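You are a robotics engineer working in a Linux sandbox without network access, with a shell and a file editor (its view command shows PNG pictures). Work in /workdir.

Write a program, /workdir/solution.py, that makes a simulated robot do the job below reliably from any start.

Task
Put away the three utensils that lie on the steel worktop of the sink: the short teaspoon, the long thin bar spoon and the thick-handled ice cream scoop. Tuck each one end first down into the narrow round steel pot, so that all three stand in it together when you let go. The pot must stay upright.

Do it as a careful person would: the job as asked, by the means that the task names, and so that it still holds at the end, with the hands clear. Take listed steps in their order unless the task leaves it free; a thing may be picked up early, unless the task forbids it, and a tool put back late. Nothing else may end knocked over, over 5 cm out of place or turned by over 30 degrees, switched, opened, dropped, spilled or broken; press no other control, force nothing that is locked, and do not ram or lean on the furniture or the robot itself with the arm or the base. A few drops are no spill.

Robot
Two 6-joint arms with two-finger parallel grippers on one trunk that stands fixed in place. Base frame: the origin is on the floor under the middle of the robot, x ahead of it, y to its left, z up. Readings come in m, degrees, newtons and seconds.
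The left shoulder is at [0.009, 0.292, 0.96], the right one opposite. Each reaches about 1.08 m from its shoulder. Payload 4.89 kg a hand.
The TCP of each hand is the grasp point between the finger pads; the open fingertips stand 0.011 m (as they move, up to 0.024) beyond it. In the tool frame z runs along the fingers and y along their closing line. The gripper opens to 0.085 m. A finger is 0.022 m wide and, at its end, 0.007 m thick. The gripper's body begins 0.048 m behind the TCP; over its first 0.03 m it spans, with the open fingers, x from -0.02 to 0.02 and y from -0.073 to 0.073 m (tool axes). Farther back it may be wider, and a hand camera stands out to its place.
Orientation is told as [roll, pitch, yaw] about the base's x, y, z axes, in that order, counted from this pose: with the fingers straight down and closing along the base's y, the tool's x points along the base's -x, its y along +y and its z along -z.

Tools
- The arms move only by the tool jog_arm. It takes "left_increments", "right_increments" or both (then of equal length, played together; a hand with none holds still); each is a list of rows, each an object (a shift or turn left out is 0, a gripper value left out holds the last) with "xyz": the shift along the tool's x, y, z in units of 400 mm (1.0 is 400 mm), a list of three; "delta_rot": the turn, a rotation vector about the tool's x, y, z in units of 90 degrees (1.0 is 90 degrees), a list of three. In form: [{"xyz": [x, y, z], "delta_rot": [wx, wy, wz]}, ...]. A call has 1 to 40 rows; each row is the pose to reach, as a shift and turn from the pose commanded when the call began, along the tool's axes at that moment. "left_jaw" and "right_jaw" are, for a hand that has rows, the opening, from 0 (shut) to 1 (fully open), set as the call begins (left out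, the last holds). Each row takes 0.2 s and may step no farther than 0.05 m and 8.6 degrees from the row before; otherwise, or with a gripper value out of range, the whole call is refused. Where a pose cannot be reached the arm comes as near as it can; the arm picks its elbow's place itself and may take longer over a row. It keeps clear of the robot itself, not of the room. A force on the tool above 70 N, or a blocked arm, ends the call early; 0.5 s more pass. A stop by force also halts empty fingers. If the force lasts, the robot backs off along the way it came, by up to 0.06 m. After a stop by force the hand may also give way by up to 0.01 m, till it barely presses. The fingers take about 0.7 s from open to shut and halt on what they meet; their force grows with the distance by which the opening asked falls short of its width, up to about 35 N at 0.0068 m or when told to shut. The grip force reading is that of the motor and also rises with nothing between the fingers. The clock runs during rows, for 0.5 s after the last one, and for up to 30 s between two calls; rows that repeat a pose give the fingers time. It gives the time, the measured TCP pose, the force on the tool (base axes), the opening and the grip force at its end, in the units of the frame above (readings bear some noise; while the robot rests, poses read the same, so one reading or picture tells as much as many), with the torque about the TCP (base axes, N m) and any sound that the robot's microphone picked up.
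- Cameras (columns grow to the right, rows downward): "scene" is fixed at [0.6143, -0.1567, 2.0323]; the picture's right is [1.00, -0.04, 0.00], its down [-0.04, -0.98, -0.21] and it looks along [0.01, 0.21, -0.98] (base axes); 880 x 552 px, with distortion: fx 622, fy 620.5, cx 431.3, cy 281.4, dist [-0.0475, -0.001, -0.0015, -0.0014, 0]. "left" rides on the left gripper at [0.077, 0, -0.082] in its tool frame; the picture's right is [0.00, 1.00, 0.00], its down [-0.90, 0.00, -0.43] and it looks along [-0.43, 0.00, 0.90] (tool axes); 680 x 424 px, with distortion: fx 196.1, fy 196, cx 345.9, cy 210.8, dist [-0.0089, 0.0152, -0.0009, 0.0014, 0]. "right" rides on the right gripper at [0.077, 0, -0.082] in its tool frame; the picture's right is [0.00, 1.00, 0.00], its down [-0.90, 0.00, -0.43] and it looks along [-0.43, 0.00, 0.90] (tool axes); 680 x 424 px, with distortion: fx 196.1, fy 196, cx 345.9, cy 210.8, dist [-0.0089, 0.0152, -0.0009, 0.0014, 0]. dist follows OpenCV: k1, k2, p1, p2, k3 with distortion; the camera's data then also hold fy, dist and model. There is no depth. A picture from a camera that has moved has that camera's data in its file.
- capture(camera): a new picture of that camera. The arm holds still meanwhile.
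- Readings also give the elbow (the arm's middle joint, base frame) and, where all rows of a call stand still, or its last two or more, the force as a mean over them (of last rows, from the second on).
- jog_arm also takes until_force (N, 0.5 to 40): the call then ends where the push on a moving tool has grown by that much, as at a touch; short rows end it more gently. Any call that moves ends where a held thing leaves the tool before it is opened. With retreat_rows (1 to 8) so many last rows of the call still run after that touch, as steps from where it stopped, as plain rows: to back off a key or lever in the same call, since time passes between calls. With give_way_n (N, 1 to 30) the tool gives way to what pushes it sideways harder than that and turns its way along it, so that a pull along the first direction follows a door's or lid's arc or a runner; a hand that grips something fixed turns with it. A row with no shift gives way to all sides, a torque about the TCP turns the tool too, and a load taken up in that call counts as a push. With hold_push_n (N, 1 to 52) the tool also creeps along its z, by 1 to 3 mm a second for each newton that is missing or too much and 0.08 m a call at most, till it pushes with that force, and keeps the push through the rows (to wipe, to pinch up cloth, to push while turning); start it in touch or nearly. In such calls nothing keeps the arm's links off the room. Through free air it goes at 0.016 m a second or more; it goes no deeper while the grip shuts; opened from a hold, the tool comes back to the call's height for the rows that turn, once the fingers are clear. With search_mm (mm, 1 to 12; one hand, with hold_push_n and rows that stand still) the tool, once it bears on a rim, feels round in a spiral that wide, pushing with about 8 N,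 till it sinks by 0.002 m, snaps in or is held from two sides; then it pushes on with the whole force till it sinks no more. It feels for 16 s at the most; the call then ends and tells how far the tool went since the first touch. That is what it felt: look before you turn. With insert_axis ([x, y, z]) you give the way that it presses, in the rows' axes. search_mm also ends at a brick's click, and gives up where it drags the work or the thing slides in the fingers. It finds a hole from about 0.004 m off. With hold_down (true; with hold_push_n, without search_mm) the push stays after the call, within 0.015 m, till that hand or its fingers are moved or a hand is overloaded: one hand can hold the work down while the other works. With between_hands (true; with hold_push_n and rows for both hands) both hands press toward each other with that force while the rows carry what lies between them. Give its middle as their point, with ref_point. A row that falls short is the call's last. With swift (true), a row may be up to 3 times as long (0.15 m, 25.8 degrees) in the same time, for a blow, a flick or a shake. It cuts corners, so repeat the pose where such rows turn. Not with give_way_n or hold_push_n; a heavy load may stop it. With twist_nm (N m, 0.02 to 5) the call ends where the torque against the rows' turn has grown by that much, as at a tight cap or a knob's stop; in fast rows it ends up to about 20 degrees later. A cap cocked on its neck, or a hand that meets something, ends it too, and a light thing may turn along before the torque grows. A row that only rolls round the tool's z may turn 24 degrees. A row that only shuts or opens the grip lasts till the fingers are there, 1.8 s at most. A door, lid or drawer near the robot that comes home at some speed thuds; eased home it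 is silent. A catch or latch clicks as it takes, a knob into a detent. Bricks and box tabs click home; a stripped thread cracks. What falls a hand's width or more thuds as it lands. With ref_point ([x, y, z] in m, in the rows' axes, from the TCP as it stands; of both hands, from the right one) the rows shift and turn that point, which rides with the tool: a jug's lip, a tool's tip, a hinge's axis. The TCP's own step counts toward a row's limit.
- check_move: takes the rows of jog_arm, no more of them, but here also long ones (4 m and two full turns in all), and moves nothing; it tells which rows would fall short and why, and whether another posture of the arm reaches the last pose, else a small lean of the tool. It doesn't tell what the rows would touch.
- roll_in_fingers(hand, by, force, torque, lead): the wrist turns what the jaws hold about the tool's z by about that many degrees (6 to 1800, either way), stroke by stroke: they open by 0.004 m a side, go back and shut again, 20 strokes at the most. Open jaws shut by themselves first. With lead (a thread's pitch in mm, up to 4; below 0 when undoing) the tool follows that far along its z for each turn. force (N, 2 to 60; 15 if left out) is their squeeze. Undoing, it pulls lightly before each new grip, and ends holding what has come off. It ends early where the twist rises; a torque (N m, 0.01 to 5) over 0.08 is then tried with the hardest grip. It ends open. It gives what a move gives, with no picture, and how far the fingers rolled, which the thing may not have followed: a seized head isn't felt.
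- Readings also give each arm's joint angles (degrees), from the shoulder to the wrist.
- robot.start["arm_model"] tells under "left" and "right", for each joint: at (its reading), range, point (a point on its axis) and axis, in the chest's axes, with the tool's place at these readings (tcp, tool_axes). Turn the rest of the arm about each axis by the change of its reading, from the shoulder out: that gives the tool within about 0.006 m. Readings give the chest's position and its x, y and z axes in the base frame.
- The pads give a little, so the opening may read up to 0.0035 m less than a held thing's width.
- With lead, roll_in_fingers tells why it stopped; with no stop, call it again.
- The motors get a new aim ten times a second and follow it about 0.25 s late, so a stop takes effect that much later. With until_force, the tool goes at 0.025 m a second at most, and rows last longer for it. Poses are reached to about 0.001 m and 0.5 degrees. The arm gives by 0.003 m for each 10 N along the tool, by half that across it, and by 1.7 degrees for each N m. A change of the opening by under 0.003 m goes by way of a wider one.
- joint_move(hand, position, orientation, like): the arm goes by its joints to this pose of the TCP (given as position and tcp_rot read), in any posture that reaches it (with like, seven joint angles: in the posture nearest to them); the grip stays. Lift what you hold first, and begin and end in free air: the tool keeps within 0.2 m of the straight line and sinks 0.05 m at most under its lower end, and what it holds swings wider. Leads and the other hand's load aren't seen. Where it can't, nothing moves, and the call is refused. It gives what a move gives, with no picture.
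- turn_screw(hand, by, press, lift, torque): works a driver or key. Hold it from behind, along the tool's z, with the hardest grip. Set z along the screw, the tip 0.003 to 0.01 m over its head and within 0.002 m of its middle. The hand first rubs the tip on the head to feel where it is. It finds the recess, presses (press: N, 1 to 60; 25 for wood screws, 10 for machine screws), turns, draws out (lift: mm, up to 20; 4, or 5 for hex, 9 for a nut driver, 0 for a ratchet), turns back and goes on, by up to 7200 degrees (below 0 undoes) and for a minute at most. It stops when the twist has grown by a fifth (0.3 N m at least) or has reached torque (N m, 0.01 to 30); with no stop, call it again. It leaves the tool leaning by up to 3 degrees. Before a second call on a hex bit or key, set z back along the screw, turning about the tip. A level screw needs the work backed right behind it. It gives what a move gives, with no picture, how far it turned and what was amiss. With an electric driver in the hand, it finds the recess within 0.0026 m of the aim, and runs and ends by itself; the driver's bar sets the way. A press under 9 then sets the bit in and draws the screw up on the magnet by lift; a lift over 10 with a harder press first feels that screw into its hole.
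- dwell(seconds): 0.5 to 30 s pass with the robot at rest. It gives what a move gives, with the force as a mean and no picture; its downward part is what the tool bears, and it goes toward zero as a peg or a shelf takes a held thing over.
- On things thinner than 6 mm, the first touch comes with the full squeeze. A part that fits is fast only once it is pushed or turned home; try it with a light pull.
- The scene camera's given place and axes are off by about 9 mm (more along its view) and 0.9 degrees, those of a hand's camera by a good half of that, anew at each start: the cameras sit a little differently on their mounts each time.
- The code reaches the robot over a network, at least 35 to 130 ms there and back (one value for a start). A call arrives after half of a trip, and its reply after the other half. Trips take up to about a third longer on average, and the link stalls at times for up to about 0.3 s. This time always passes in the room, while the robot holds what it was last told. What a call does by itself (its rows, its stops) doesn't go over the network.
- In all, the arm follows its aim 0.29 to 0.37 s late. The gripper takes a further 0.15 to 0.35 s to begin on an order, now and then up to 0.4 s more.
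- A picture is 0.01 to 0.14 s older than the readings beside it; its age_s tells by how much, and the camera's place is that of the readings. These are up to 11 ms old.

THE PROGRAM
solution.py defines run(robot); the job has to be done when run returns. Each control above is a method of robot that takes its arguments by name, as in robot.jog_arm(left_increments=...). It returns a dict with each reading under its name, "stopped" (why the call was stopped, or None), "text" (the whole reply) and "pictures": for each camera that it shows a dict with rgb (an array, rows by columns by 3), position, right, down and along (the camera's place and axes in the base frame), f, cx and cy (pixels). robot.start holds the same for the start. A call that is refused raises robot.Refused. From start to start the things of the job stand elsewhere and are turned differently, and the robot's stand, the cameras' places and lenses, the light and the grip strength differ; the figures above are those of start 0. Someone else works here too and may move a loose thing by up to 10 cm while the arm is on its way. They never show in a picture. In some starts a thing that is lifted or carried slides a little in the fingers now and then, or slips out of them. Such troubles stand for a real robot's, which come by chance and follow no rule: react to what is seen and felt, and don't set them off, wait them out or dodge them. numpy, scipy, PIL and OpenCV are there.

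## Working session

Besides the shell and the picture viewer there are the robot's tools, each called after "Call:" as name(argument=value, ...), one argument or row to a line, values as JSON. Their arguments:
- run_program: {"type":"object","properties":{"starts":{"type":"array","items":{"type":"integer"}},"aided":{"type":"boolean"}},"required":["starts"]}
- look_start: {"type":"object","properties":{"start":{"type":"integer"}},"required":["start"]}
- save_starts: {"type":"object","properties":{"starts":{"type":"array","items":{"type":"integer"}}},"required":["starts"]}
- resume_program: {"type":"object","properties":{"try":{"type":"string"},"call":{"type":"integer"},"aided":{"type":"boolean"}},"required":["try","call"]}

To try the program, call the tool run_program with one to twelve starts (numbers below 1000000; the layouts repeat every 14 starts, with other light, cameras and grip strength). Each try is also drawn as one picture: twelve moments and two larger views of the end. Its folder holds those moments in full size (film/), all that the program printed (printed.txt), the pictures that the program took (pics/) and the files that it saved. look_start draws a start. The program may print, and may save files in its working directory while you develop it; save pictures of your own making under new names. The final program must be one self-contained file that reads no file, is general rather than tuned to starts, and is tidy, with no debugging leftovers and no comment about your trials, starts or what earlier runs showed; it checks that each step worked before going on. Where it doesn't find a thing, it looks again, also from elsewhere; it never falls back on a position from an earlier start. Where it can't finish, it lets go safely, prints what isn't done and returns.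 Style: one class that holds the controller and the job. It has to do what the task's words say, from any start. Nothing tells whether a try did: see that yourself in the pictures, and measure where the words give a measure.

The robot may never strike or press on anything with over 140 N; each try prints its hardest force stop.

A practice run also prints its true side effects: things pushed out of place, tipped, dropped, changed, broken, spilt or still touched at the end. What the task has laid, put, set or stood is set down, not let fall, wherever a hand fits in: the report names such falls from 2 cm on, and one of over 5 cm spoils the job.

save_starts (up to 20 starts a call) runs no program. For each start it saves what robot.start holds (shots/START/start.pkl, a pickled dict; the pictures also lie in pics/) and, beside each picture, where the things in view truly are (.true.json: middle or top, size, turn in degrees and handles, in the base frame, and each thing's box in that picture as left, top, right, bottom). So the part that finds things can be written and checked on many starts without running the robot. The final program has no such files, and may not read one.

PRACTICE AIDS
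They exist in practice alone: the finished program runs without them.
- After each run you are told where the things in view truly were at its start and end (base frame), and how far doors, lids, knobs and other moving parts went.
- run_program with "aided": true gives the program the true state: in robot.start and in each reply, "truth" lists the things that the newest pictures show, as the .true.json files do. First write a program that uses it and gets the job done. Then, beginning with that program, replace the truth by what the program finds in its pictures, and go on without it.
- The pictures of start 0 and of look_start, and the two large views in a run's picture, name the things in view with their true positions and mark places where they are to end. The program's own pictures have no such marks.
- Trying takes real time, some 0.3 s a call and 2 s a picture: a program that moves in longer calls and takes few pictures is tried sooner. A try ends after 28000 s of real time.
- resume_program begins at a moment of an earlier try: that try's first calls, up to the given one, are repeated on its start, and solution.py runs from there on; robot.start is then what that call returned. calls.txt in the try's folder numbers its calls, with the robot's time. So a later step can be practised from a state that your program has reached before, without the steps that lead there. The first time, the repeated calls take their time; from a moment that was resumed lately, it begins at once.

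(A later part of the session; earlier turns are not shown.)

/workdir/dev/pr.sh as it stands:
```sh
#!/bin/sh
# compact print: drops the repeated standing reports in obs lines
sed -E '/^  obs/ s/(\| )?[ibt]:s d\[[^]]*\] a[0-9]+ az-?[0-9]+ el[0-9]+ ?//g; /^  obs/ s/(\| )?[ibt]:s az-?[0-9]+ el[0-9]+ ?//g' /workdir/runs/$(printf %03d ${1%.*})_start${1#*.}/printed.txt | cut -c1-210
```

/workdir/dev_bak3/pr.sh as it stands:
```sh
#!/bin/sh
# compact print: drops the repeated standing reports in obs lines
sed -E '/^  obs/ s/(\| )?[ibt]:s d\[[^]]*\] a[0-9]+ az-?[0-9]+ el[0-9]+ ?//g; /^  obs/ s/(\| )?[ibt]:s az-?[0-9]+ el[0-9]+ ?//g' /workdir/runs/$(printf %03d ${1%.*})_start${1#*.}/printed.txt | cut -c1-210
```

```bash
cd /workdir/dev; sh pr.sh 25.39 | cut -c1-170 | head -50; echo; sh pr.sh 25.41 | cut -c1-170 | head -55
```

```text
ready p:l e35 | i:l e35 | b:l e35 | t:l e35 ['p0.71/0.45', 'i0.68/0.42', 'b0.87/0.87', 't0.80/0.47']
  obs000 [3] t=20.0 left p:l e3 | t:l e5  b0.04/0.37 t0.19/0.72 p0.07/0.91
CHECKED p:l e3 | t:l e5 truth pot None
  obs001 [5] t=29.4 left p:l e3 | i:l e3  p0.49 i0.19/0.63
PICK ice cream scoop right (0.028, 4, False) cost 0.0 t=29.4
  obs002 [8] t=56.7 right i:l e2  b0.19/0.40 i0.75
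  obs003 [10] t=62.4 right i:l e22  b0.14/0.20 i0.05/0.55
the ice cream scoop lies otherwise than planned for
  obs004 [12] t=71.1 right i:l e2  i0.85/0.85
the ice cream scoop cannot be got at
  obs005 [14] t=93.4 right i:l e3  b0.13/0.42 i0.85/0.85
the ice cream scoop cannot be got at
  obs006 [16] t=118.2 right i:l e3  b0.08/0.38 i0.86/0.86
the ice cream scoop cannot be got at
  obs007 [18] t=142.7 right i:l e3  b0.12/0.38 i0.83/0.83
the ice cream scoop cannot be got at
  obs008 [20] t=169.3 right i:l e3  b0.09/0.39 i0.85/0.85
the ice cream scoop cannot be got at
  obs009 [22] t=195.6 right i:l e4 | b:l e22  i0.80/0.80 b0.08/0.50
  obs010 [24] t=206.0 right i:l e3 | b:l e22 | t:l e5  i0.51 t0.48 b0.27/0.47
  obs011 [26] t=213.1 right p:l e3 | i:l e3 | t:l e5  p0.65 i0.64 t0.50 b0.39/0.39
  obs012 [30] t=234.3 right b:l e3  b0.84/0.84
PICK bar spoon left (0.02, 0, False) cost 0.0 t=234.3
  obs013 [33] t=255.8 left b:l e2 | t:l e5  t0.65 b0.84
  obs014 [35] t=258.0 left b:l e2 | t:l e5  t0.57 b0.81
  width 0.0041
  plan cost 0.2 lean 31 dir -0 tool az -36 el 26 v [-27, 1, 28, 0, 3, -2] foot z 0.008
  obs015 [44] t=282.2 right p:l e3 | b:h | t:l e5  p0.80 t0.85
    fit000 held bar 0.65 [0.58, 0.67]  [0, 0, -1, -1, 0, 4]
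  plan cost 0.2 lean 31 dir -0 tool az -37 el 26 v [-27, 0, 28, 0, 5, -2] foot z 0.008
  obs016 [47] t=286.5 right p:l e3 | b:h | t:l e5  p0.76 t0.89
    fit001 held bar 0.67 [0.59, 0.7]  [2, 0, -1, -1, 0, 2]
    [52] t=302.2 left rows 11 pos [0.9639, 0.0766, 1.0658] F [0.3, -0.3, 0.2] gap 0.0041 :: stopped in row 8 (left hand):  
UNLOAD in pot [52] foot [-27.  -0.   7.]
  obs017 [57] t=316.8 left p:l e5 | i:l e3 | t:l e5  i0.67 t0.71 p0.76
  obs018 [59] t=319.7 left p:l e5 | t:l e5  t0.64 p0.82
    fit002 standing bar 0.70 [0.7, 0.66]  
CHECKED p:l e5 | b:s az-4 el56 | t:l e5 truth pot None
PICK teaspoon left (0.008, 8, False) cost 0.8 t=319.7
  obs019 [62] t=351.8 left | t:l e2  t0.78
  obs020 [64] t=353.9 left | t:l e2  t0.70
  width 0.006
LAY DOWN
UNLOAD [72] foot [ 81. 230.   2.]
PICK teaspoon left (0.008, 20, False) cost 0.3 t=375.3
  obs021 [76] t=382.9 left | t:l e2  t0.80
  obs022 [78] t=385.0 left | t:l e2  t0.76
  width 0.0058
  plan cost 2.2 lean 6 dir 176 tool az -10 el 18 v [13, 13, 7, 13, 2, 13] foot z 0.045
  obs023 [89] t=413.6 right p:l e5 | t:h  p0.84

ready p:l e35 | i:l e35 | b:l e35 | t:l e35 ['p0.78/0.49', 'i0.69/0.68', 'b0.74/0.74', 't0.65/0.56']
  obs000 [3] t=20.6 left p:l e3 | i:l e4 | b:l e7  i0.48/0.63 b0.59/0.62 p0.89/0.89
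CHECKED p:l e3 | i:l e4 | b:l e7 truth pot None
PICK ice cream scoop left (-0.03, -8, False) cost 0.1 t=20.6
  obs001 [6] t=41.2 left p:l e3 | i:l e22 | b:l e3  p0.58 b0.55 i0.48/0.71
the ice cream scoop lies otherwise than planned for
  obs002 [8] t=45.7 left p:l e3 | i:l e3  p0.60 i0.67/0.59
PICK ice cream scoop left (0.0, -8, False) cost 0.1 t=45.7
  obs003 [10] t=56.6 left i:l e3  i0.73
  obs004 [12] t=58.7 left i:l e2  i0.75
  width 0.0224
LAY DOWN
UNLOAD [20] foot [-221. -226.   13.]
PICK ice cream scoop left (0.028, 4, False) cost 0.0 t=84.5
  obs005 [24] t=91.0 left i:l e2 | b:l e3 | t:l e7  b0.67 t0.61/0.61 i0.83
  obs006 [26] t=94.2 left i:l e2 | b:l e3 | t:l e7  b0.69 t0.61 i0.76
  width 0.0183
  plan cost 1.0 lean 21 dir 0 tool az -1 el 25 v [-19, -2, 13, -2, 2, -1] foot z 0.016
  obs007 [35] t=118.6 right p:l e3 | i:h | b:l e3 | t:l e7  p0.70 b0.46 t0.65
    fit000 held ice 0.51 [0.35, 0.58]  [4, 1, 0, 0, 0, 3]
  plan cost 0.7 lean 25 dir -2 tool az -2 el 29 v [-18, -3, 20, -4, 2, 5] foot z 0.016
  obs008 [38] t=121.9 right p:l e3 | i:h | b:l e3 | t:l e7  p0.70 b0.44 t0.65
    fit001 held ice 0.61 [0.45, 0.67]  [6, 1, -1, -1, 0, 5]
    [43] t=136.4 left rows 10 pos [1.0126, 0.1872, 1.0376] F [0.3, 1.3, 0.7] gap 0.0183 :: stopped in row 9 (left hand):  
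UNLOAD in pot [43] foot [-18.  -2.  15.]
  obs009 [49] t=154.6 left p:l e4  p0.73
  obs010 [51] t=157.6 left p:l e4  p0.69
    fit002 standing ice 0.78 [0.77, 0.7]  
CHECKED p:l e4 | i:s az-3 el59 truth pot None
PICK bar spoon left (0.055, 0, False) cost 0.0 t=157.6
  obs011 [54] t=181.7 left | b:l e2  b0.58/0.58
  obs012 [56] t=187.3 left  b0.11/0.25
the bar spoon is not where it was
  obs013 [58] t=193.3 left | t:l e6  t0.44 b0.44/0.43
  obs014 [62] t=213.0 left  b0.29/0.19
  obs015 [64] t=219.7 left  b0.36/0.30
  obs016 [66] t=226.8 left | t:l e3  t0.48 b0.28/0.27
  obs017 [68] t=233.4 left p:l e4  p0.67 b0.37/0.37
  obs018 [70] t=240.2 left  b0.33/0.33
  obs019 [72] t=248.5 left | t:l e3  t0.99 b0.28/0.17
  obs020 [74] t=258.1 left  b0.21/0.19
  obs021 [76] t=264.7 left  b0.23/0.18
  obs022 [78] t=274.0 left p:l e4  p0.71 b0.16/0.13
the bar spoon was not found
PICK teaspoon left (0.008, 20, False) cost 0.3 t=274.0
  obs023 [80] t=288.4 left | t:l e2  t0.61
  obs024 [82] t=290.4 left | t:l e2  t0.69
  width 0.006
  plan cost 2.3 lean 6 dir -180 tool az -8 el 18 v [16, 21, 10, 21, -1, 17] foot z 0.045
  obs025 [90] t=314.0 right p:l e4 | t:h  p0.71
    fit003 held tea 0.49 [0.63, 0.28]  [1, 0, 0, -2, 0, -14]
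  plan cost 2.1 lean 6 dir -180 tool az -8 el 20 v [14, 21, 9, 21, 0, 18] foot z 0.044
  obs026 [93] t=316.4 right p:l e4 | t:h  p0.71
    fit004 held tea 0.44 [0.42, 0.39]  [1, 0, 1, 1, 0, -2]
UNLOAD in pot [98] foot [13. 21. 43.]
```

```bash
cd /workdir/dev; ls; wc -l p?_*.py; cat build.sh
```

```text
_e.py
base.py
build.sh
cal.py
cal2.py
e1.py
e2.py
e3.py
e4.py
e5.py
e6.py
ed.py
fake.py
fe.py
kin.py
kin_only.py
lyeval.py
lyflip.py
lyparts.py
lyshow.py
mess.py
ob.py
old_p1.txt
old_p2.txt
old_p3.txt
p0_head.py
p1_shapes.py
p2_vision.py
p3_arm.py
p4_job.py
pr.sh
rel.py
replay.py
sol.py
t1.py
t10.py
t11.py
t12.py
t13.py
t14.py
t2.py
t20.py
t21.py
t22.py
t23.py
t24.py
t25.py
t26.py
t27.py
t28.py
t29.py
t3.py
t30.py
t31.py
t32.py
t33.py
t4.py
t40.py
t41.py
t42.py
t43.py
t5.py
t6.py
t7.py
t8.py
t9.py
tail.py
tr.py
vis0.py
   98 p0_head.py
  152 p1_shapes.py
  304 p2_vision.py
  323 p3_arm.py
  693 p4_job.py
 1570 total
#!/bin/sh
cd /workdir/dev; cat p?_*.py > sol.py
[ "$1" = dev ] && cat sol.py tail.py > ../solution.py
[ "$1" = final ] && cp sol.py ../solution.py
[ "$1" = mess ] && cat sol.py tail.py mess.py > ../solution.py
exit 0
```

```bash
cd /workdir/dev; cat p0_head.py p1_shapes.py
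```

```text
"""Stands a teaspoon, an ice cream scoop and a bar spoon in a steel pot, handle first."""
import itertools
from contextlib import suppress
from types import SimpleNamespace as Record

import cv2
import numpy as np
from scipy.ndimage import maximum_filter
from scipy.sparse.csgraph import shortest_path
from scipy.spatial.distance import cdist
from scipy.spatial.transform import Rotation

EX, EY, EZ = np.eye(3)
DEG = np.pi / 180
FINGERS_DOWN = np.diag([-1.0, 1.0, -1.0])
HANDS = ("left", "right")
OTHER = {"left": "right", "right": "left"}
HAND_CAMERA = np.array([0.077, 0, -0.082])
FULL_GAP = 0.085
PLAY = 0.02  # what the fingers open beyond a thing's width

WORKTOP = 0.91
BACK_WALL = 1.19
WORK_CENTRE, WORK_REACH = np.array([0.84, 0.08, WORKTOP]), (0.30, 0.52)  # where things are sought
WORK_AREA = [(0.71, -0.22, WORKTOP), (0.95, 0.33, WORKTOP)]  # corners, well within the worktop's edges
TAP_ZONE = (np.array([1.12, 0.74, 0.0]), 0.2, 1.3)  # an upright cylinder that the arms stay out of
BOTTLE_RADIUS, BOTTLE_HEIGHT = 0.085, 0.29
POT_RADIUS, POT_BORE, POT_HEIGHT, POT_FLOOR = 0.036, 0.034, 0.1, 0.004


# ---------------------------------------------------------------- geometry
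# A pose is a 4 x 4 matrix; the functions here also take stacks of them.

def unit(v):
    return v / np.maximum(np.linalg.norm(v, axis=-1, keepdims=True), 1e-9)


def dot(u, v):
    return (u * v).sum(-1)


def heading(angle):
    angle = np.asarray(angle, float)
    return np.stack([np.cos(angle), np.sin(angle), 0 * angle], -1)


def azimuth(v):
    return np.arctan2(v[..., 1], v[..., 0])


def pose(position=(0, 0, 0), axes=np.eye(3)):
    position, axes = np.asarray(position, float), np.asarray(axes, float)
    T = np.zeros(np.broadcast_shapes(position.shape[:-1], axes.shape[:-2]) + (4, 4))
    T[..., :3, :3], T[..., :3, 3], T[..., 3, 3] = axes, position, 1
    return T


def turned(vector, about=(0, 0, 0)):
    """The turn by a rotation vector about a point."""
    vector, about = np.asarray(vector, float), np.asarray(about, float)
    R = Rotation.from_rotvec(vector.reshape(-1, 3)).as_matrix().reshape(vector.shape + (3,))
    return pose(about - (R @ about[..., None])[..., 0], R)


def axes_from(x, z):
    """Axes with this x, and z as near to the given one as can be."""
    x, z = np.broadcast_arrays(unit(x), z)
    y = unit(np.cross(z, x))
    return np.stack([x, y, np.cross(x, y)], -1)


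def place(T):
    return T[..., :3, 3]


def carry(T, points):
    """Points (n, 3) of the frame T in the frame that T is given in."""
    return points @ np.swapaxes(T[..., :3, :3], -1, -2) + T[..., None, :3, 3]


def flat_distance(p, q):
    return np.linalg.norm((p - q)[..., :2], axis=-1)


def lying(x, y, yaw):
    """The pose of a thing that rests on the worktop."""
    x, y, yaw = np.broadcast_arrays(x, y, yaw)
    return pose(np.stack([x, y, 0 * x + WORKTOP], -1), axes_from(heading(yaw), EZ))


def laid_flat(T):
    return lying(*place(T)[:2], azimuth(T[:3, 0]))


def grid(*values):
    return np.array(list(itertools.product(*values)), float)


# ---------------------------------------------------------------- shapes
# A utensil's frame: origin under its middle as it lies, x toward the bowl, z up. An outline is a
# set of short strokes; each end of one is (x, y, z, ahead, aside), the last two being offsets at
# right angles to the line of sight, which give the contour of a round part from any side.

def strokes(corners, step):
    corners = np.array(corners, float)
    flat = corners[:, :3] + np.pad(corners[:, 3:], ((0, 0), (0, 1)))
    run = np.r_[0, np.cumsum(np.linalg.norm(np.diff(flat, axis=0), axis=1))]
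    marks = np.linspace(0, run[-1], max(1, round(run[-1] / step)) + 1)
    points = np.stack([np.interp(marks, run, column) for column in corners.T], -1)
    return np.stack([points[:-1], points[1:]], 1)


def mirrored(half):
    return np.concatenate([half, half[:, ::-1] * [1, -1, 1, 1, -1]])


def flat_part(profile_mm, step=0.003):
    """From rows of (x, half width, height)."""
    return mirrored(strokes(np.pad(np.array(profile_mm) / 1000, ((0, 0), (0, 2))), step))


def round_part(profile_mm, height_mm, step=0.003, domed=False):
    """From rows of (x, radius); a dome closes it at the first row."""
    x, radius = profile_mm[0]
    dome = [(x, 0, height_mm, -radius * np.cos(t), radius * np.sin(t)) for t in np.linspace(0, 1.3, 5 * domed)]
    side = [(x, 0, height_mm, 0, radius) for x, radius in profile_mm]
    return mirrored(strokes(np.array(dome + side) / 1000, step))


def circle(x_mm, radius_mm, height_mm):
    angles = np.linspace(np.pi, 0, 25)
    return flat_part([(x_mm + radius_mm * np.cos(t), radius_mm * np.sin(t), height_mm) for t in angles])


def widened(outline, by):
    run = unit(np.diff(outline[..., :2] + outline[..., 3:], axis=1))
    return outline + by * np.pad(run[..., ::-1] * [-1, 1], ((0, 0), (0, 0), (3, 0)))


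def shape(name, parts, weights=(1,), halo=(0.006, 0.009, 0.012, 0.015)):
    """An outline in parts that are judged one by one, with a halo where no such edges should run.

    Strokes on the axis stand for a twisted rod, which glitters.
    """
    thing = Record(name=name, outline=np.concatenate(parts), weights=np.array(weights) / sum(weights),
                   part=np.concatenate([[i] * len(part) for i, part in enumerate(parts)]))
    thing.twisted = ~thing.outline[..., [1, 4]].any((1, 2))
    thing.halo = Record(outline=np.concatenate([widened(thing.outline, by) for by in halo]), weights=thing.weights,
                        part=np.tile(thing.part, len(halo)), twisted=np.tile(thing.twisted, len(halo)))
    return thing


def utensil(thing, balls_mm, side_balls_mm=(), **handling):
    """Adds a chain of balls (x, height, radius) that fill the thing, with pairs (x, y, height, radius)
    beside it where it is wide and flat, and its spine: a frame at its foot, the first of the balls."""
    corners = np.array(balls_mm) / 1000
    x = np.linspace(corners[0, 0], corners[-1, 0], round((corners[-1, 0] - corners[0, 0]) / 0.007) + 1)
    chain = np.stack([x, 0 * x, *(np.interp(x, corners[:, 0], corners[:, i]) for i in (1, 2))], -1)
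    beside = np.reshape(side_balls_mm, (-1, 4)) / 1000
    balls = np.vstack([chain, beside, beside * [1, -1, 1, 1]])
    thing.balls, thing.radii, thing.ends = balls[:, :3], balls[:, 3], chain[[0, -1], :3]
    thing.spine = pose(thing.balls[0], axes_from(thing.balls[14] - thing.balls[0], EZ))
    vars(thing).update({"fallen_grips": handling["grips"], **handling})
    return thing


# How each is handled:
#   grips         (x, height, width) of the places to hold it by on its way into the pot
#   fallen_grips  those that take their place once it may lie face down
#   other_grips   further ones that do for shifting it
#   tilts, rolls  how far the hand may lean along and across it
#   release       the opening that sets it free in the pot
#   sink          how far it may slide down from the opening fingers, being too short to reach the
#                 pot's floor while they stay above the rim
#   shows_at      the score of a fit from which it counts as seen in the pot
TEASPOON = utensil(
    shape("teaspoon",
          [flat_part([(24.7, 3.4, 12), (27.6, 7.3, 12), (32.5, 10.7, 12), (39.2, 13.2, 12), (46, 13.9, 12),
                      (53.8, 12.9, 12), (60.6, 10.3, 12), (66.4, 6.3, 12), (69.3, 2.9, 12), (70.3, 0, 12)]),
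           flat_part([(-70, 0, 2), (-69, 2.8, 2), (-66, 4.3, 2), (-59, 4.5, 2), (-40, 4.1, 4), (-20, 3.1, 7),
                      (0, 2.1, 11), (15, 1.7, 13), (22, 2.2, 13)])], (1, 1)),
    [(-66, 2, 4), (-20, 6, 3), (18, 12, 3), (32, 9, 9), (45, 9, 13), (62, 11, 8)],
    grips=[(0.008, 0.012, 0.006)], fallen_grips=[(0.0, 0.012, 0.0063)],
    other_grips=[(-0.025, 0.006, 0.008), (-0.052, 0.002, 0.009)],
    tilts=(20,), rolls=(0,), release=0.038, sink=0.047, shows_at=0.33)
SCOOP = utensil(
    shape("ice cream scoop",
          [circle(70.5, 22.8, 22.5),
           round_part([(-83, 12.2), (-65, 13.1), (-45, 13.4), (-25, 13), (-5, 11), (10, 9.6), (25, 9.2),
                       (45, 9.2)], 13, domed=True)], (1, 1), halo=(0.012, 0.015, 0.018, 0.021)),
    [(-83, 13, 12), (-40, 13, 13), (15, 13, 9), (42, 13, 9), (71, 14, 26), (79, 16, 19)],
    grips=[(0.028, 0.013, 0.0185)],
    other_grips=[(0.0, 0.013, 0.022), (-0.03, 0.013, 0.026), (-0.058, 0.013, 0.026), (-0.076, 0.013, 0.025)],
    tilts=(12, 20, 4), rolls=(0, -14, 14), release=0.038, sink=0, shows_at=0.4)
BAR_SPOON = utensil(
    shape("bar spoon",
          [flat_part([(105.5, 3, 5), (106, 8, 5), (112, 10.8, 5), (122, 12, 5), (131, 10.5, 5), (139, 6.3, 5),
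                      (145, 0, 5)]),
           round_part([(-120, 2.2), (103, 2.2)], 3.5, step=0.004),
           flat_part([(-145, 0, 3.5), (-144, 4, 3.5), (-141, 6.7, 3.5), (-136, 7.5, 3.5), (-129, 6, 3.5),
                      (-122, 2.5, 3.5)]),
           strokes([(-0.12, 0, 0.0035, 0, 0), (0.103, 0, 0.0035, 0, 0)], 0.002)], (1.5, 2, 0.7, 0)),
    [(-141, 3.5, 4), (-120, 3.5, 2.5), (100, 3.5, 2.5), (112, 4, 10), (124, 4, 12), (139, 4, 6)],
    [(-137, 3.7, 3.5, 3.8)],
    grips=[(0.055, 0.0035, 0.004), (0.02, 0.0035, 0.004)],
    other_grips=[(-0.02, 0.0035, 0.004), (-0.06, 0.0035, 0.004), (0.085, 0.0035, 0.004)],
    tilts=(0,), rolls=(0,), release=0.03, sink=0, shows_at=0.3)
UTENSILS = (SCOOP, BAR_SPOON, TEASPOON)  # in the order in which they go in
POT = shape("pot", [np.concatenate([circle(0, radius, 100) for radius in (33.7, 33.7, 36.1)])],
            halo=(-0.015, -0.012, -0.009, -0.006, 0.006, 0.009))
POT.rim = POT_RADIUS * heading(np.arange(0, 360, 4) * DEG) + POT_HEIGHT * EZ
POT.balls, POT.radii, POT.ends = np.outer((0.02, 0.045, 0.07, 0.095), EZ), np.full(4, 0.04), np.zeros((1, 3))


def pad_outline():
    """The edges of the two open finger pads that a hand's camera sees, in the tool frame."""
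    near, far, inner, outer, tip, bevel, root = 0.0115, -0.0115, 0.0426, 0.0477, 0.011, 0.006, -0.026
    edges = [((near, inner, bevel), (near, inner, root)), ((near, outer, bevel), (near, outer, root)),
             ((far, inner, bevel), (far, inner, root)), ((0.6 * near, inner, tip), (0.6 * far, inner, tip)),
             ((near, inner, root), (far, inner, root)), ((near, inner, root), (near, outer, root))]
    return mirrored(np.concatenate([strokes(np.pad(edge, ((0, 0), (0, 2))), 0.0015) for edge in edges]))


PADS = shape("finger pads", [pad_outline()])


def standing(thing, foot, along, facing):
    """The pose of a utensil with its handle's end at foot and its upper side turned toward facing."""
    return pose(foot, axes_from(along, facing)) @ np.linalg.inv(thing.spine)


def leaning(thing, pot, v):
    """Poses of a utensil that leans in the pot, which stands at the place pot.

    v holds the heading of its lean; the angles by which its foot is off the opposite side and it is
    rolled; and how far its foot and its stem are off the wall, and its foot off the floor.
    """
    lean, skew, roll, foot_in, stem_in, raised = v.T[:, :, None]
    foot = (pot - (POT_BORE - thing.radii[0] - foot_in) * heading((lean + skew)[:, 0])
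            + (POT_FLOOR + thing.radii[0] + raised) * EZ)
    stem = pot + (POT_BORE - min(thing.radii[14], 0.008) - stem_in) * heading(lean[:, 0]) + POT_HEIGHT * EZ
    return standing(thing, foot, stem - foot, -heading((lean + roll)[:, 0]))


def fall_zone(thing, pot):
    """The centres and radii of balls that cover a utensil in the pot, whichever way it leans."""
    centres = carry(leaning(thing, pot, np.outer(np.arange(0, 360, 15) * DEG, np.eye(6)[0])), thing.balls[::3])
    return centres.reshape(-1, 3), np.tile(thing.radii[::3], len(centres))
```

```bash
cd /workdir/dev; cat p2_vision.py
```

```text
# ---------------------------------------------------------------- vision
# Polished steel has no colour or brightness of its own, so things are found by the directions
# of the edges along their outlines.

def blurred(image, blur):
    return cv2.GaussianBlur(image, (0, 0), blur)


def edge_field(rgb, blur):
    """Per pixel the edge's doubled angle as a vector, long on a crisp edge of any contrast, and how it glitters."""
    light = blurred(np.log(rgb.astype(np.float32).mean(-1) + 20), blur)
    gx, gy = (cv2.Scharr(light, -1, dx, 1 - dx, scale=1 / 32) for dx in (1, 0))
    energy, spots = gx * gx + gy * gy, (light - blurred(light, 2.5 * blur)) ** 2
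    scale = 0.5 * energy + 0.7 * blurred(energy, 2.5 * blur) + (0.014 / blur) ** 2
    glitter = spots / (0.5 * spots + 0.7 * blurred(spots, 5 * blur) + 0.014 ** 2) + energy / scale - 0.6
    return np.dstack([(gx * gx - gy * gy) / scale, 2 * gx * gy / scale, glitter])


def make_view(picture):
    axes = np.stack([picture[k] for k in ("right", "down", "along")], -1)
    rgb = np.asarray(picture["rgb"], np.uint8)
    edges = edge_field(rgb, 0.8)
    return Record(pose=pose(picture["position"], Rotation.from_matrix(axes).as_matrix()), rgb=rgb,
                  focal=np.array([picture["f"], picture.get("fy", picture["f"])]),
                  centre=np.array([picture["cx"], picture["cy"]]), dist=picture.get("dist", np.zeros(5)),
                  clear=np.ones(rgb.shape[:2], np.float32), pot=None,
                  edges=edges, soft_edges=blurred(edges, 1.5))


def project(view, points):
    d = (points - place(view.pose)) @ view.pose[:3, :3]
    x, y = (np.clip(d[..., i] / np.maximum(d[..., 2], 1e-3), -2, 2) for i in (0, 1))
    k1, k2, p1, p2, k3 = view.dist
    r2 = x * x + y * y
    k = 1 + r2 * (k1 + r2 * (k2 + r2 * k3))
    return view.centre + view.focal * np.stack([x * k + 2 * p1 * x * y + p2 * (r2 + 2 * x * x),
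                                                y * k + p1 * (r2 + 2 * y * y) + 2 * p2 * x * y], -1)


def sample(image, pixels):
    """Values at pixels (rows, columns, 2); 0 outside the picture."""
    return cv2.remap(image, pixels.astype(np.float32), None, cv2.INTER_LINEAR)


def contour(thing, T, eye):
    """The outline's strokes (poses, strokes, 2, 3) of a thing at the poses T, as seen from eye."""
    ends = thing.outline.reshape(-1, 5)
    points = carry(T, ends[:, :3])
    if ends[:, 3:].any():
        sight = unit(points - eye)
        aside = unit(np.cross(T[:, None, :3, 0], sight))
        points = points + ends[:, 3:4] * np.cross(sight, aside) + ends[:, 4:5] * aside
    return points.reshape(len(T), -1, 2, 3)


def doubled(run):
    """What edge_field shows on an edge that runs this way."""
    x, y = np.moveaxis(unit(run), -1, 0)
    return np.stack([y * y - x * x, -2 * x * y], -1)


def behind_wall(points, eye, pot):
    """Which points in the pot its wall hides from eye."""
    rim = WORKTOP + POT_HEIGHT
    through = eye + (points - eye) * (rim - eye[2]) / np.minimum(points[..., 2:] - eye[2], -1e-3)
    return (points[..., 2] < rim) & (flat_distance(through, pot) > POT_BORE - 0.003)


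def probe(view, thing, T, soft):
    """For each of the poses T and each stroke: how well it shows, whether it is in view, and its length in pixels."""
    points = contour(thing, T, place(view.pose))
    ends = project(view, points)
    middle, run = ends.mean(2), ends[:, :, 1] - ends[:, :, 0]
    clear = sample(view.clear, middle)
    if view.pot is not None:
        clear = clear * ~behind_wall(points[:, :, 0], place(view.pose), view.pot)
    field = sample(view.soft_edges if soft else view.edges, middle)
    found = dot(field[..., :2], doubled(run))
    found = np.where(thing.twisted, 0.8 * (field[..., 2] - found), found)
    return np.maximum(found, -0.3), clear, np.linalg.norm(run, axis=-1)


def match(view, thing, T, soft=False):
    """How well each part's outline shows at each of the poses T, and how much of it is in view."""
    found, clear, _ = probe(view, thing, T, soft)
    share = np.eye(len(thing.weights))[thing.part]
    share /= share.sum(0)
    return (found * clear) @ share, clear @ share


def evidence(views, thing, T, soft=False):
    """How many pixels of the outline show, and how many are in view: (2, views, poses)."""
    counts = []
    for view in views:
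        found, clear, length = probe(view, thing, T, soft)
        weight = clear * np.minimum(length * (1 + thing.twisted), 5)
        counts.append((dot(found, weight), weight.sum(1)))
    return np.swapaxes(counts, 0, 1)


def joint_merit(thing, found, seen):
    """A mean over the parts in view that is low where any one of them is missing, or little is in view."""
    weights = thing.weights * np.minimum(seen + 1e-6, 0.5) / 0.5
    mean = np.exp(dot(np.log(np.maximum(found / np.maximum(seen, 0.15), 0.03)), weights) / weights.sum(-1))
    return mean * np.minimum(1, 0.15 + 1.2 * seen @ thing.weights)


def climb(merit, start, spread, rounds=5, draws=150):
    """Seeks the best parameters near start by drawing ever closer around the best so far."""
    rng = np.random.default_rng(0)
    best = mean = np.array(start, float)
    root = np.diag(np.array(spread, float))
    for _ in range(rounds):
        tries = np.vstack([best, mean, mean + rng.standard_normal((draws, len(best))) @ root])
        elite = tries[np.argsort(-merit(tries))[:draws // 10]]
        best, mean = elite[0], elite.mean(0)
        root = np.linalg.cholesky(np.atleast_2d(np.cov(elite.T)) + 0.15 * root.T @ root).T
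    return best


def refine(merit, start, spread):
    """Fits parameters to pictures, first to blurred edges and then to sharp ones."""
    best = climb(lambda tries: merit(tries, True), start, spread, 4)
    return climb(lambda tries: merit(tries, False), best, np.array(spread) / 3, 5, 100)


def fit(view, thing, poses_of, start, spread, prior):
    """Fits a pose to one view; its score is how well all parts stand out from the clutter round them."""
    def merit(tries, soft):
        return match(view, thing, poses_of(tries), soft)[0] @ thing.weights - 0.004 * ((tries / prior) ** 2).sum(1)

    best = refine(merit, start, spread)
    T = poses_of(best[None])
    (found,), (seen,) = match(view, thing, T)
    (clutter,), (around,) = match(view, thing.halo, T)
    found = found - seen * np.maximum(clutter, 0) / np.maximum(around, 0.3)
    return Record(values=best, pose=T[0], score=joint_merit(thing, found, seen))


def fit_in_space(views, weights, thing, poses_of, tries, spread, oddness, count):
    """Fits a pose to several views from the best few distinct tries, so as to account for the most edges.

    oddness tells for parameters how many pixels of outline it takes to make them credible.
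    """
    def merit(values, soft):
        shown, seen = weights @ evidence(views, thing, poses_of(values), soft)
        return shown - (0.15 if soft else 0.25) * seen - oddness(values)

    merits, ends, fits = merit(tries, True), carry(poses_of(tries), thing.ends), []
    for _ in range(count):
        fits.append(refine(merit, tries[merits.argmax()], spread))
        merits[np.linalg.norm(ends - ends[merits.argmax()], axis=-1).max(1) < 0.012] = -np.inf
    best = fits[merit(np.array(fits), False).argmax()]
    T = poses_of(best[None])
    shown, seen = evidence(views, thing, T)[..., 0]
    clutter, around = evidence(views, thing.halo, T)[..., 0]
    shown -= seen * np.maximum(clutter, 0) / (around + 1)
    return Record(values=best, pose=T[0], score=shown.sum() / (seen.sum() + 40), scores=shown / (seen + 40))


def top_view(view, centre, reach, height, step):
    """The pixels of a square of the level plane at this height, and the places that they show."""
    x, y = np.meshgrid(*(centre[i] + np.arange(-reach[i], reach[i], step) for i in (0, 1)))
    places = np.dstack([x, y, np.full_like(x, height)])
    return project(view, places), places


def fit_lying(view, thing, T):
    """Fits a thing at rest on the worktop near the pose T; it may seem a little nearer or farther than it is."""
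    sight = carry(T, thing.outline[:, 0, :3]).mean(0) - place(view.pose)

    def poses_of(v):
        return pose(v[:, 3:] * sight) @ lying(*(v[:, :3] + [*place(T)[:2], azimuth(T[:3, 0])]).T)

    found = fit(view, thing, poses_of, np.zeros(4), [0.002, 0.002, 0.014, 0.01], [1, 1, 9, 0.008])
    found.pose = poses_of(found.values[None] * [1, 1, thing is not POT, 0])[0]
    return found


def search(view, thing, centre, reach, count=6):
    """The best fits of a thing at rest on the worktop within reach (x, y) of centre, best first.

    Its bowl (the pot's rim) is sought all over a top view; the handle is then tried all round each find.
    """
    step, half = 0.002, 20
    bowl = Record(outline=thing.outline[thing.part == 0])
    middle = bowl.outline[..., :3].mean((0, 1))
    height = WORKTOP + middle[2]
    pixels, places = top_view(view, centre, np.add(reach, half * step + middle[0]), height, step / 2)
    clear = cv2.erode(sample(view.clear, pixels), np.ones((5, 5)))
    field = blurred(edge_field(sample(view.rgb, pixels), 1.1)[..., :2] * clear[..., None], 1.3)[::2, ::2]
    places = places[::2, ::2][half:-half, half:-half]
    answers = []
    for yaw in np.arange(0, 360, 360 if thing is POT or thing is SCOOP else 20) * DEG:
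        ends = (bowl.outline[..., :3] - middle) @ turned(yaw * EZ)[:2, :3].T
        cell = np.rint(ends.mean(1) / step).astype(int) + half
        stencil = np.zeros((2 * half + 1, 2 * half + 1, 2), np.float32)
        np.add.at(stencil, (cell[:, 1], cell[:, 0]), doubled(ends[:, 1] - ends[:, 0]))
        answers.append(cv2.matchTemplate(field, stencil, cv2.TM_CCORR))
    straight = np.linalg.norm(blurred(field, 7), axis=-1)[half:-half, half:-half]
    answer = np.max(answers, 0) / len(bowl.outline) - 0.8 * straight
    peaks = np.argwhere(answer == maximum_filter(answer, 4))
    yaws = np.arange(0, 360, 360 if thing is POT else 1.5) * DEG
    guesses = []
    for i, j in peaks[np.argsort(-answer[tuple(peaks.T)])[:15 * count]]:
        T = lying(*places[i, j, :2], yaws) @ pose(-middle[0] * EX)
        merit = joint_merit(thing, *match(view, thing, T, soft=True))
        for k in (merit.argmax(), (merit * (np.cos(yaws - yaws[merit.argmax()]) < 0.9)).argmax())[:len(yaws)]:
            if np.all(np.abs(place(T[k]) - [centre, WORK_CENTRE])[:, :2] < [reach, WORK_REACH]):
                guesses.append((merit[k], T[k]))
    guesses.sort(key=lambda guess: -guess[0])
    return sorted((fit_lying(view, thing, T) for _, T in guesses[:count]), key=lambda found: -found.score)


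def fit_standing(views, thing, T, pot):
    """The best fit of a utensil that was left at the pose T in the pot, which stands at the place pot."""
    def oddness(v):
        turns = v[:, 0] - azimuth(T[:3, 0]), v[:, 0] + v[:, 2] - azimuth(-T[:3, 2])
        return (8 * (1 - np.cos(turns)).sum(0) + 2 * v[:, 1] ** 2
                + ((v[:, 3:] / np.where(v[:, 3:] > 0, 0.006 + thing.sink / 5, 0.002)) ** 2).sum(1))

    propped = np.unique(np.linspace(0, 0.6 * thing.sink, 3))  # a short one may rest on the others
    tries = grid(np.arange(0, 360, 6) * DEG, np.arange(-100, 101, 25) * DEG, np.arange(0, 360, 45) * DEG,
                 [0], propped, propped[:2])
    spread = [0.06, 0.2, 0.3, 0.003, 0.003, 0.003]
    return fit_in_space(views, np.ones(len(views)), thing, lambda v: leaning(thing, pot, v), tries, spread, oddness, 6)


def orange_votes(view, places):
    """For places on the worktop, how well a spray bottle there would account for the orange in view."""
    hue, saturation, value = np.moveaxis(cv2.cvtColor(view.rgb, cv2.COLOR_RGB2HSV), -1, 0)
    orange = cv2.morphologyEx(((hue < 22) & (saturation > 165) & (value > 110)).astype(np.uint8),
                              cv2.MORPH_OPEN, np.ones((2, 2)))
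    away = cv2.distanceTransform(1 - orange, cv2.DIST_L2, 3)
    votes = 0
    for height in (0.06, 0.22):
        points = places + height * EZ
        pixels = project(view, points)
        depth = (points - place(view.pose)) @ view.pose[:3, 2]
        miss = sample(np.minimum(away, 500), pixels) * depth / view.focal[0]
        votes = votes + np.exp(-(miss / 0.04) ** 2) * (sample(np.ones_like(away), pixels) > 0.99) * (depth > 0.05)
    return votes


def cover(view, centres, radii):
    """Marks what these balls hide."""
    depths = (centres - place(view.pose)) @ view.pose[:3, 2]
    for pixel, depth, radius in zip(project(view, centres), depths, np.broadcast_to(radii, len(centres))):
        if depth > 0.03:
            middle = tuple(np.rint(pixel).astype(int).tolist())
            cv2.circle(view.clear, middle, int(radius * view.focal[0] / depth) + 2, 0, -1)


def covered_share(points, eyes, centres, radii):
    """For each eye, the share of the points that it would see in line with one of the balls."""
    to_ball = centres - points[:, None]
    along = np.einsum("epi,pbi->epb", unit(eyes[:, None] - points), to_ball)
    return (dot(to_ball, to_ball) - along ** 2 < (radii + 0.004) ** 2).any(-1).mean(-1)


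def cover_fingers(view, tool, gap):
    """Marks what a hand hides from its own camera."""
    tip, half = fingertips(gap), gap / 2
    pad = grid((-0.012, 0.012), (half - 0.001, half + 0.011), (tip + 0.001, tip - 0.04))
    linkage = np.vstack([pad[1::2], [(0.012, 0.075, -0.035), (0.02, 0.075, -0.075), (0.02, 0.012, -0.075)]])
    palm = grid((-0.04, 0.04), (-0.04, 0.04), (-0.08,)).tolist() + grid((-0.02, 0.02), (-0.02, 0.02), (-0.05,)).tolist()
    for corners in (pad, pad * [1, -1, 1], linkage, linkage * [1, -1, 1], np.array(palm)):
        cv2.fillConvexPoly(view.clear, cv2.convexHull(np.rint(project(view, carry(tool, corners))).astype(np.int32)), 0)


def camera_mount(view, tool):
    """The true pose of a hand's camera in the tool frame, from where it sees the open finger pads."""
    given = np.linalg.inv(tool) @ view.pose

    def poses_of(v):
        return view.pose @ np.linalg.inv(given @ pose(v[:, :3]) @ turned(v[:, 3:]))

    across = np.arange(-0.012, 0.013, 0.002)
    tries = grid(across, across, np.arange(-0.021, 0.022, 0.003), [0], [0], [0])
    start = tries[match(view, PADS, poses_of(tries), soft=True)[0][:, 0].argmax()]
    found = fit(view, PADS, poses_of, start, [0.001] * 3 + [0.004] * 3, np.array([0.004, 0.004, 0.007] + [0.007] * 3))
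    return np.linalg.inv(found.pose) @ view.pose if match(view, PADS, found.pose[None])[0].item() > 0.5 else given


def fit_held(views, thing, T, tool, gap):
    """Fits a utensil that was taken at the pose T between the fingers, and may since have slid or swung.

    The first view is from the side. The second, by the hand's own camera, counts less: it looks along the swing.
    """
    pinch = (fingertips(gap) - 0.008) * EZ
    usual = np.array([0.003, 0.001, 0.002, 0.03, 0.008, 0.15])

    def poses_of(v):
        slid = pose(v[:, :3]) @ turned(v[:, 3:4] * EY + v[:, 4:5] * EZ, pinch)
        return tool @ slid @ np.linalg.inv(tool) @ T @ thing.spine @ turned(v[:, 5:] * EX) @ np.linalg.inv(thing.spine)

    def oddness(v):
        return 3 * np.log1p((v / usual) ** 2).sum(1) + ((v / usual) ** 2) @ [0.8, 4, 10, 0.1, 2, 0.3]

    tries = grid(np.arange(-0.02, 0.021, 0.004), [0], (0, 0.002), np.arange(-30, 31, 0.5) * DEG, [0], [0])
    spread = [0.002, 0.001, 0.001, 0.012, 0.006, 0.15]
    return fit_in_space(views, np.array([1, 0.25]), thing, poses_of, tries, spread, oddness, 4)
```

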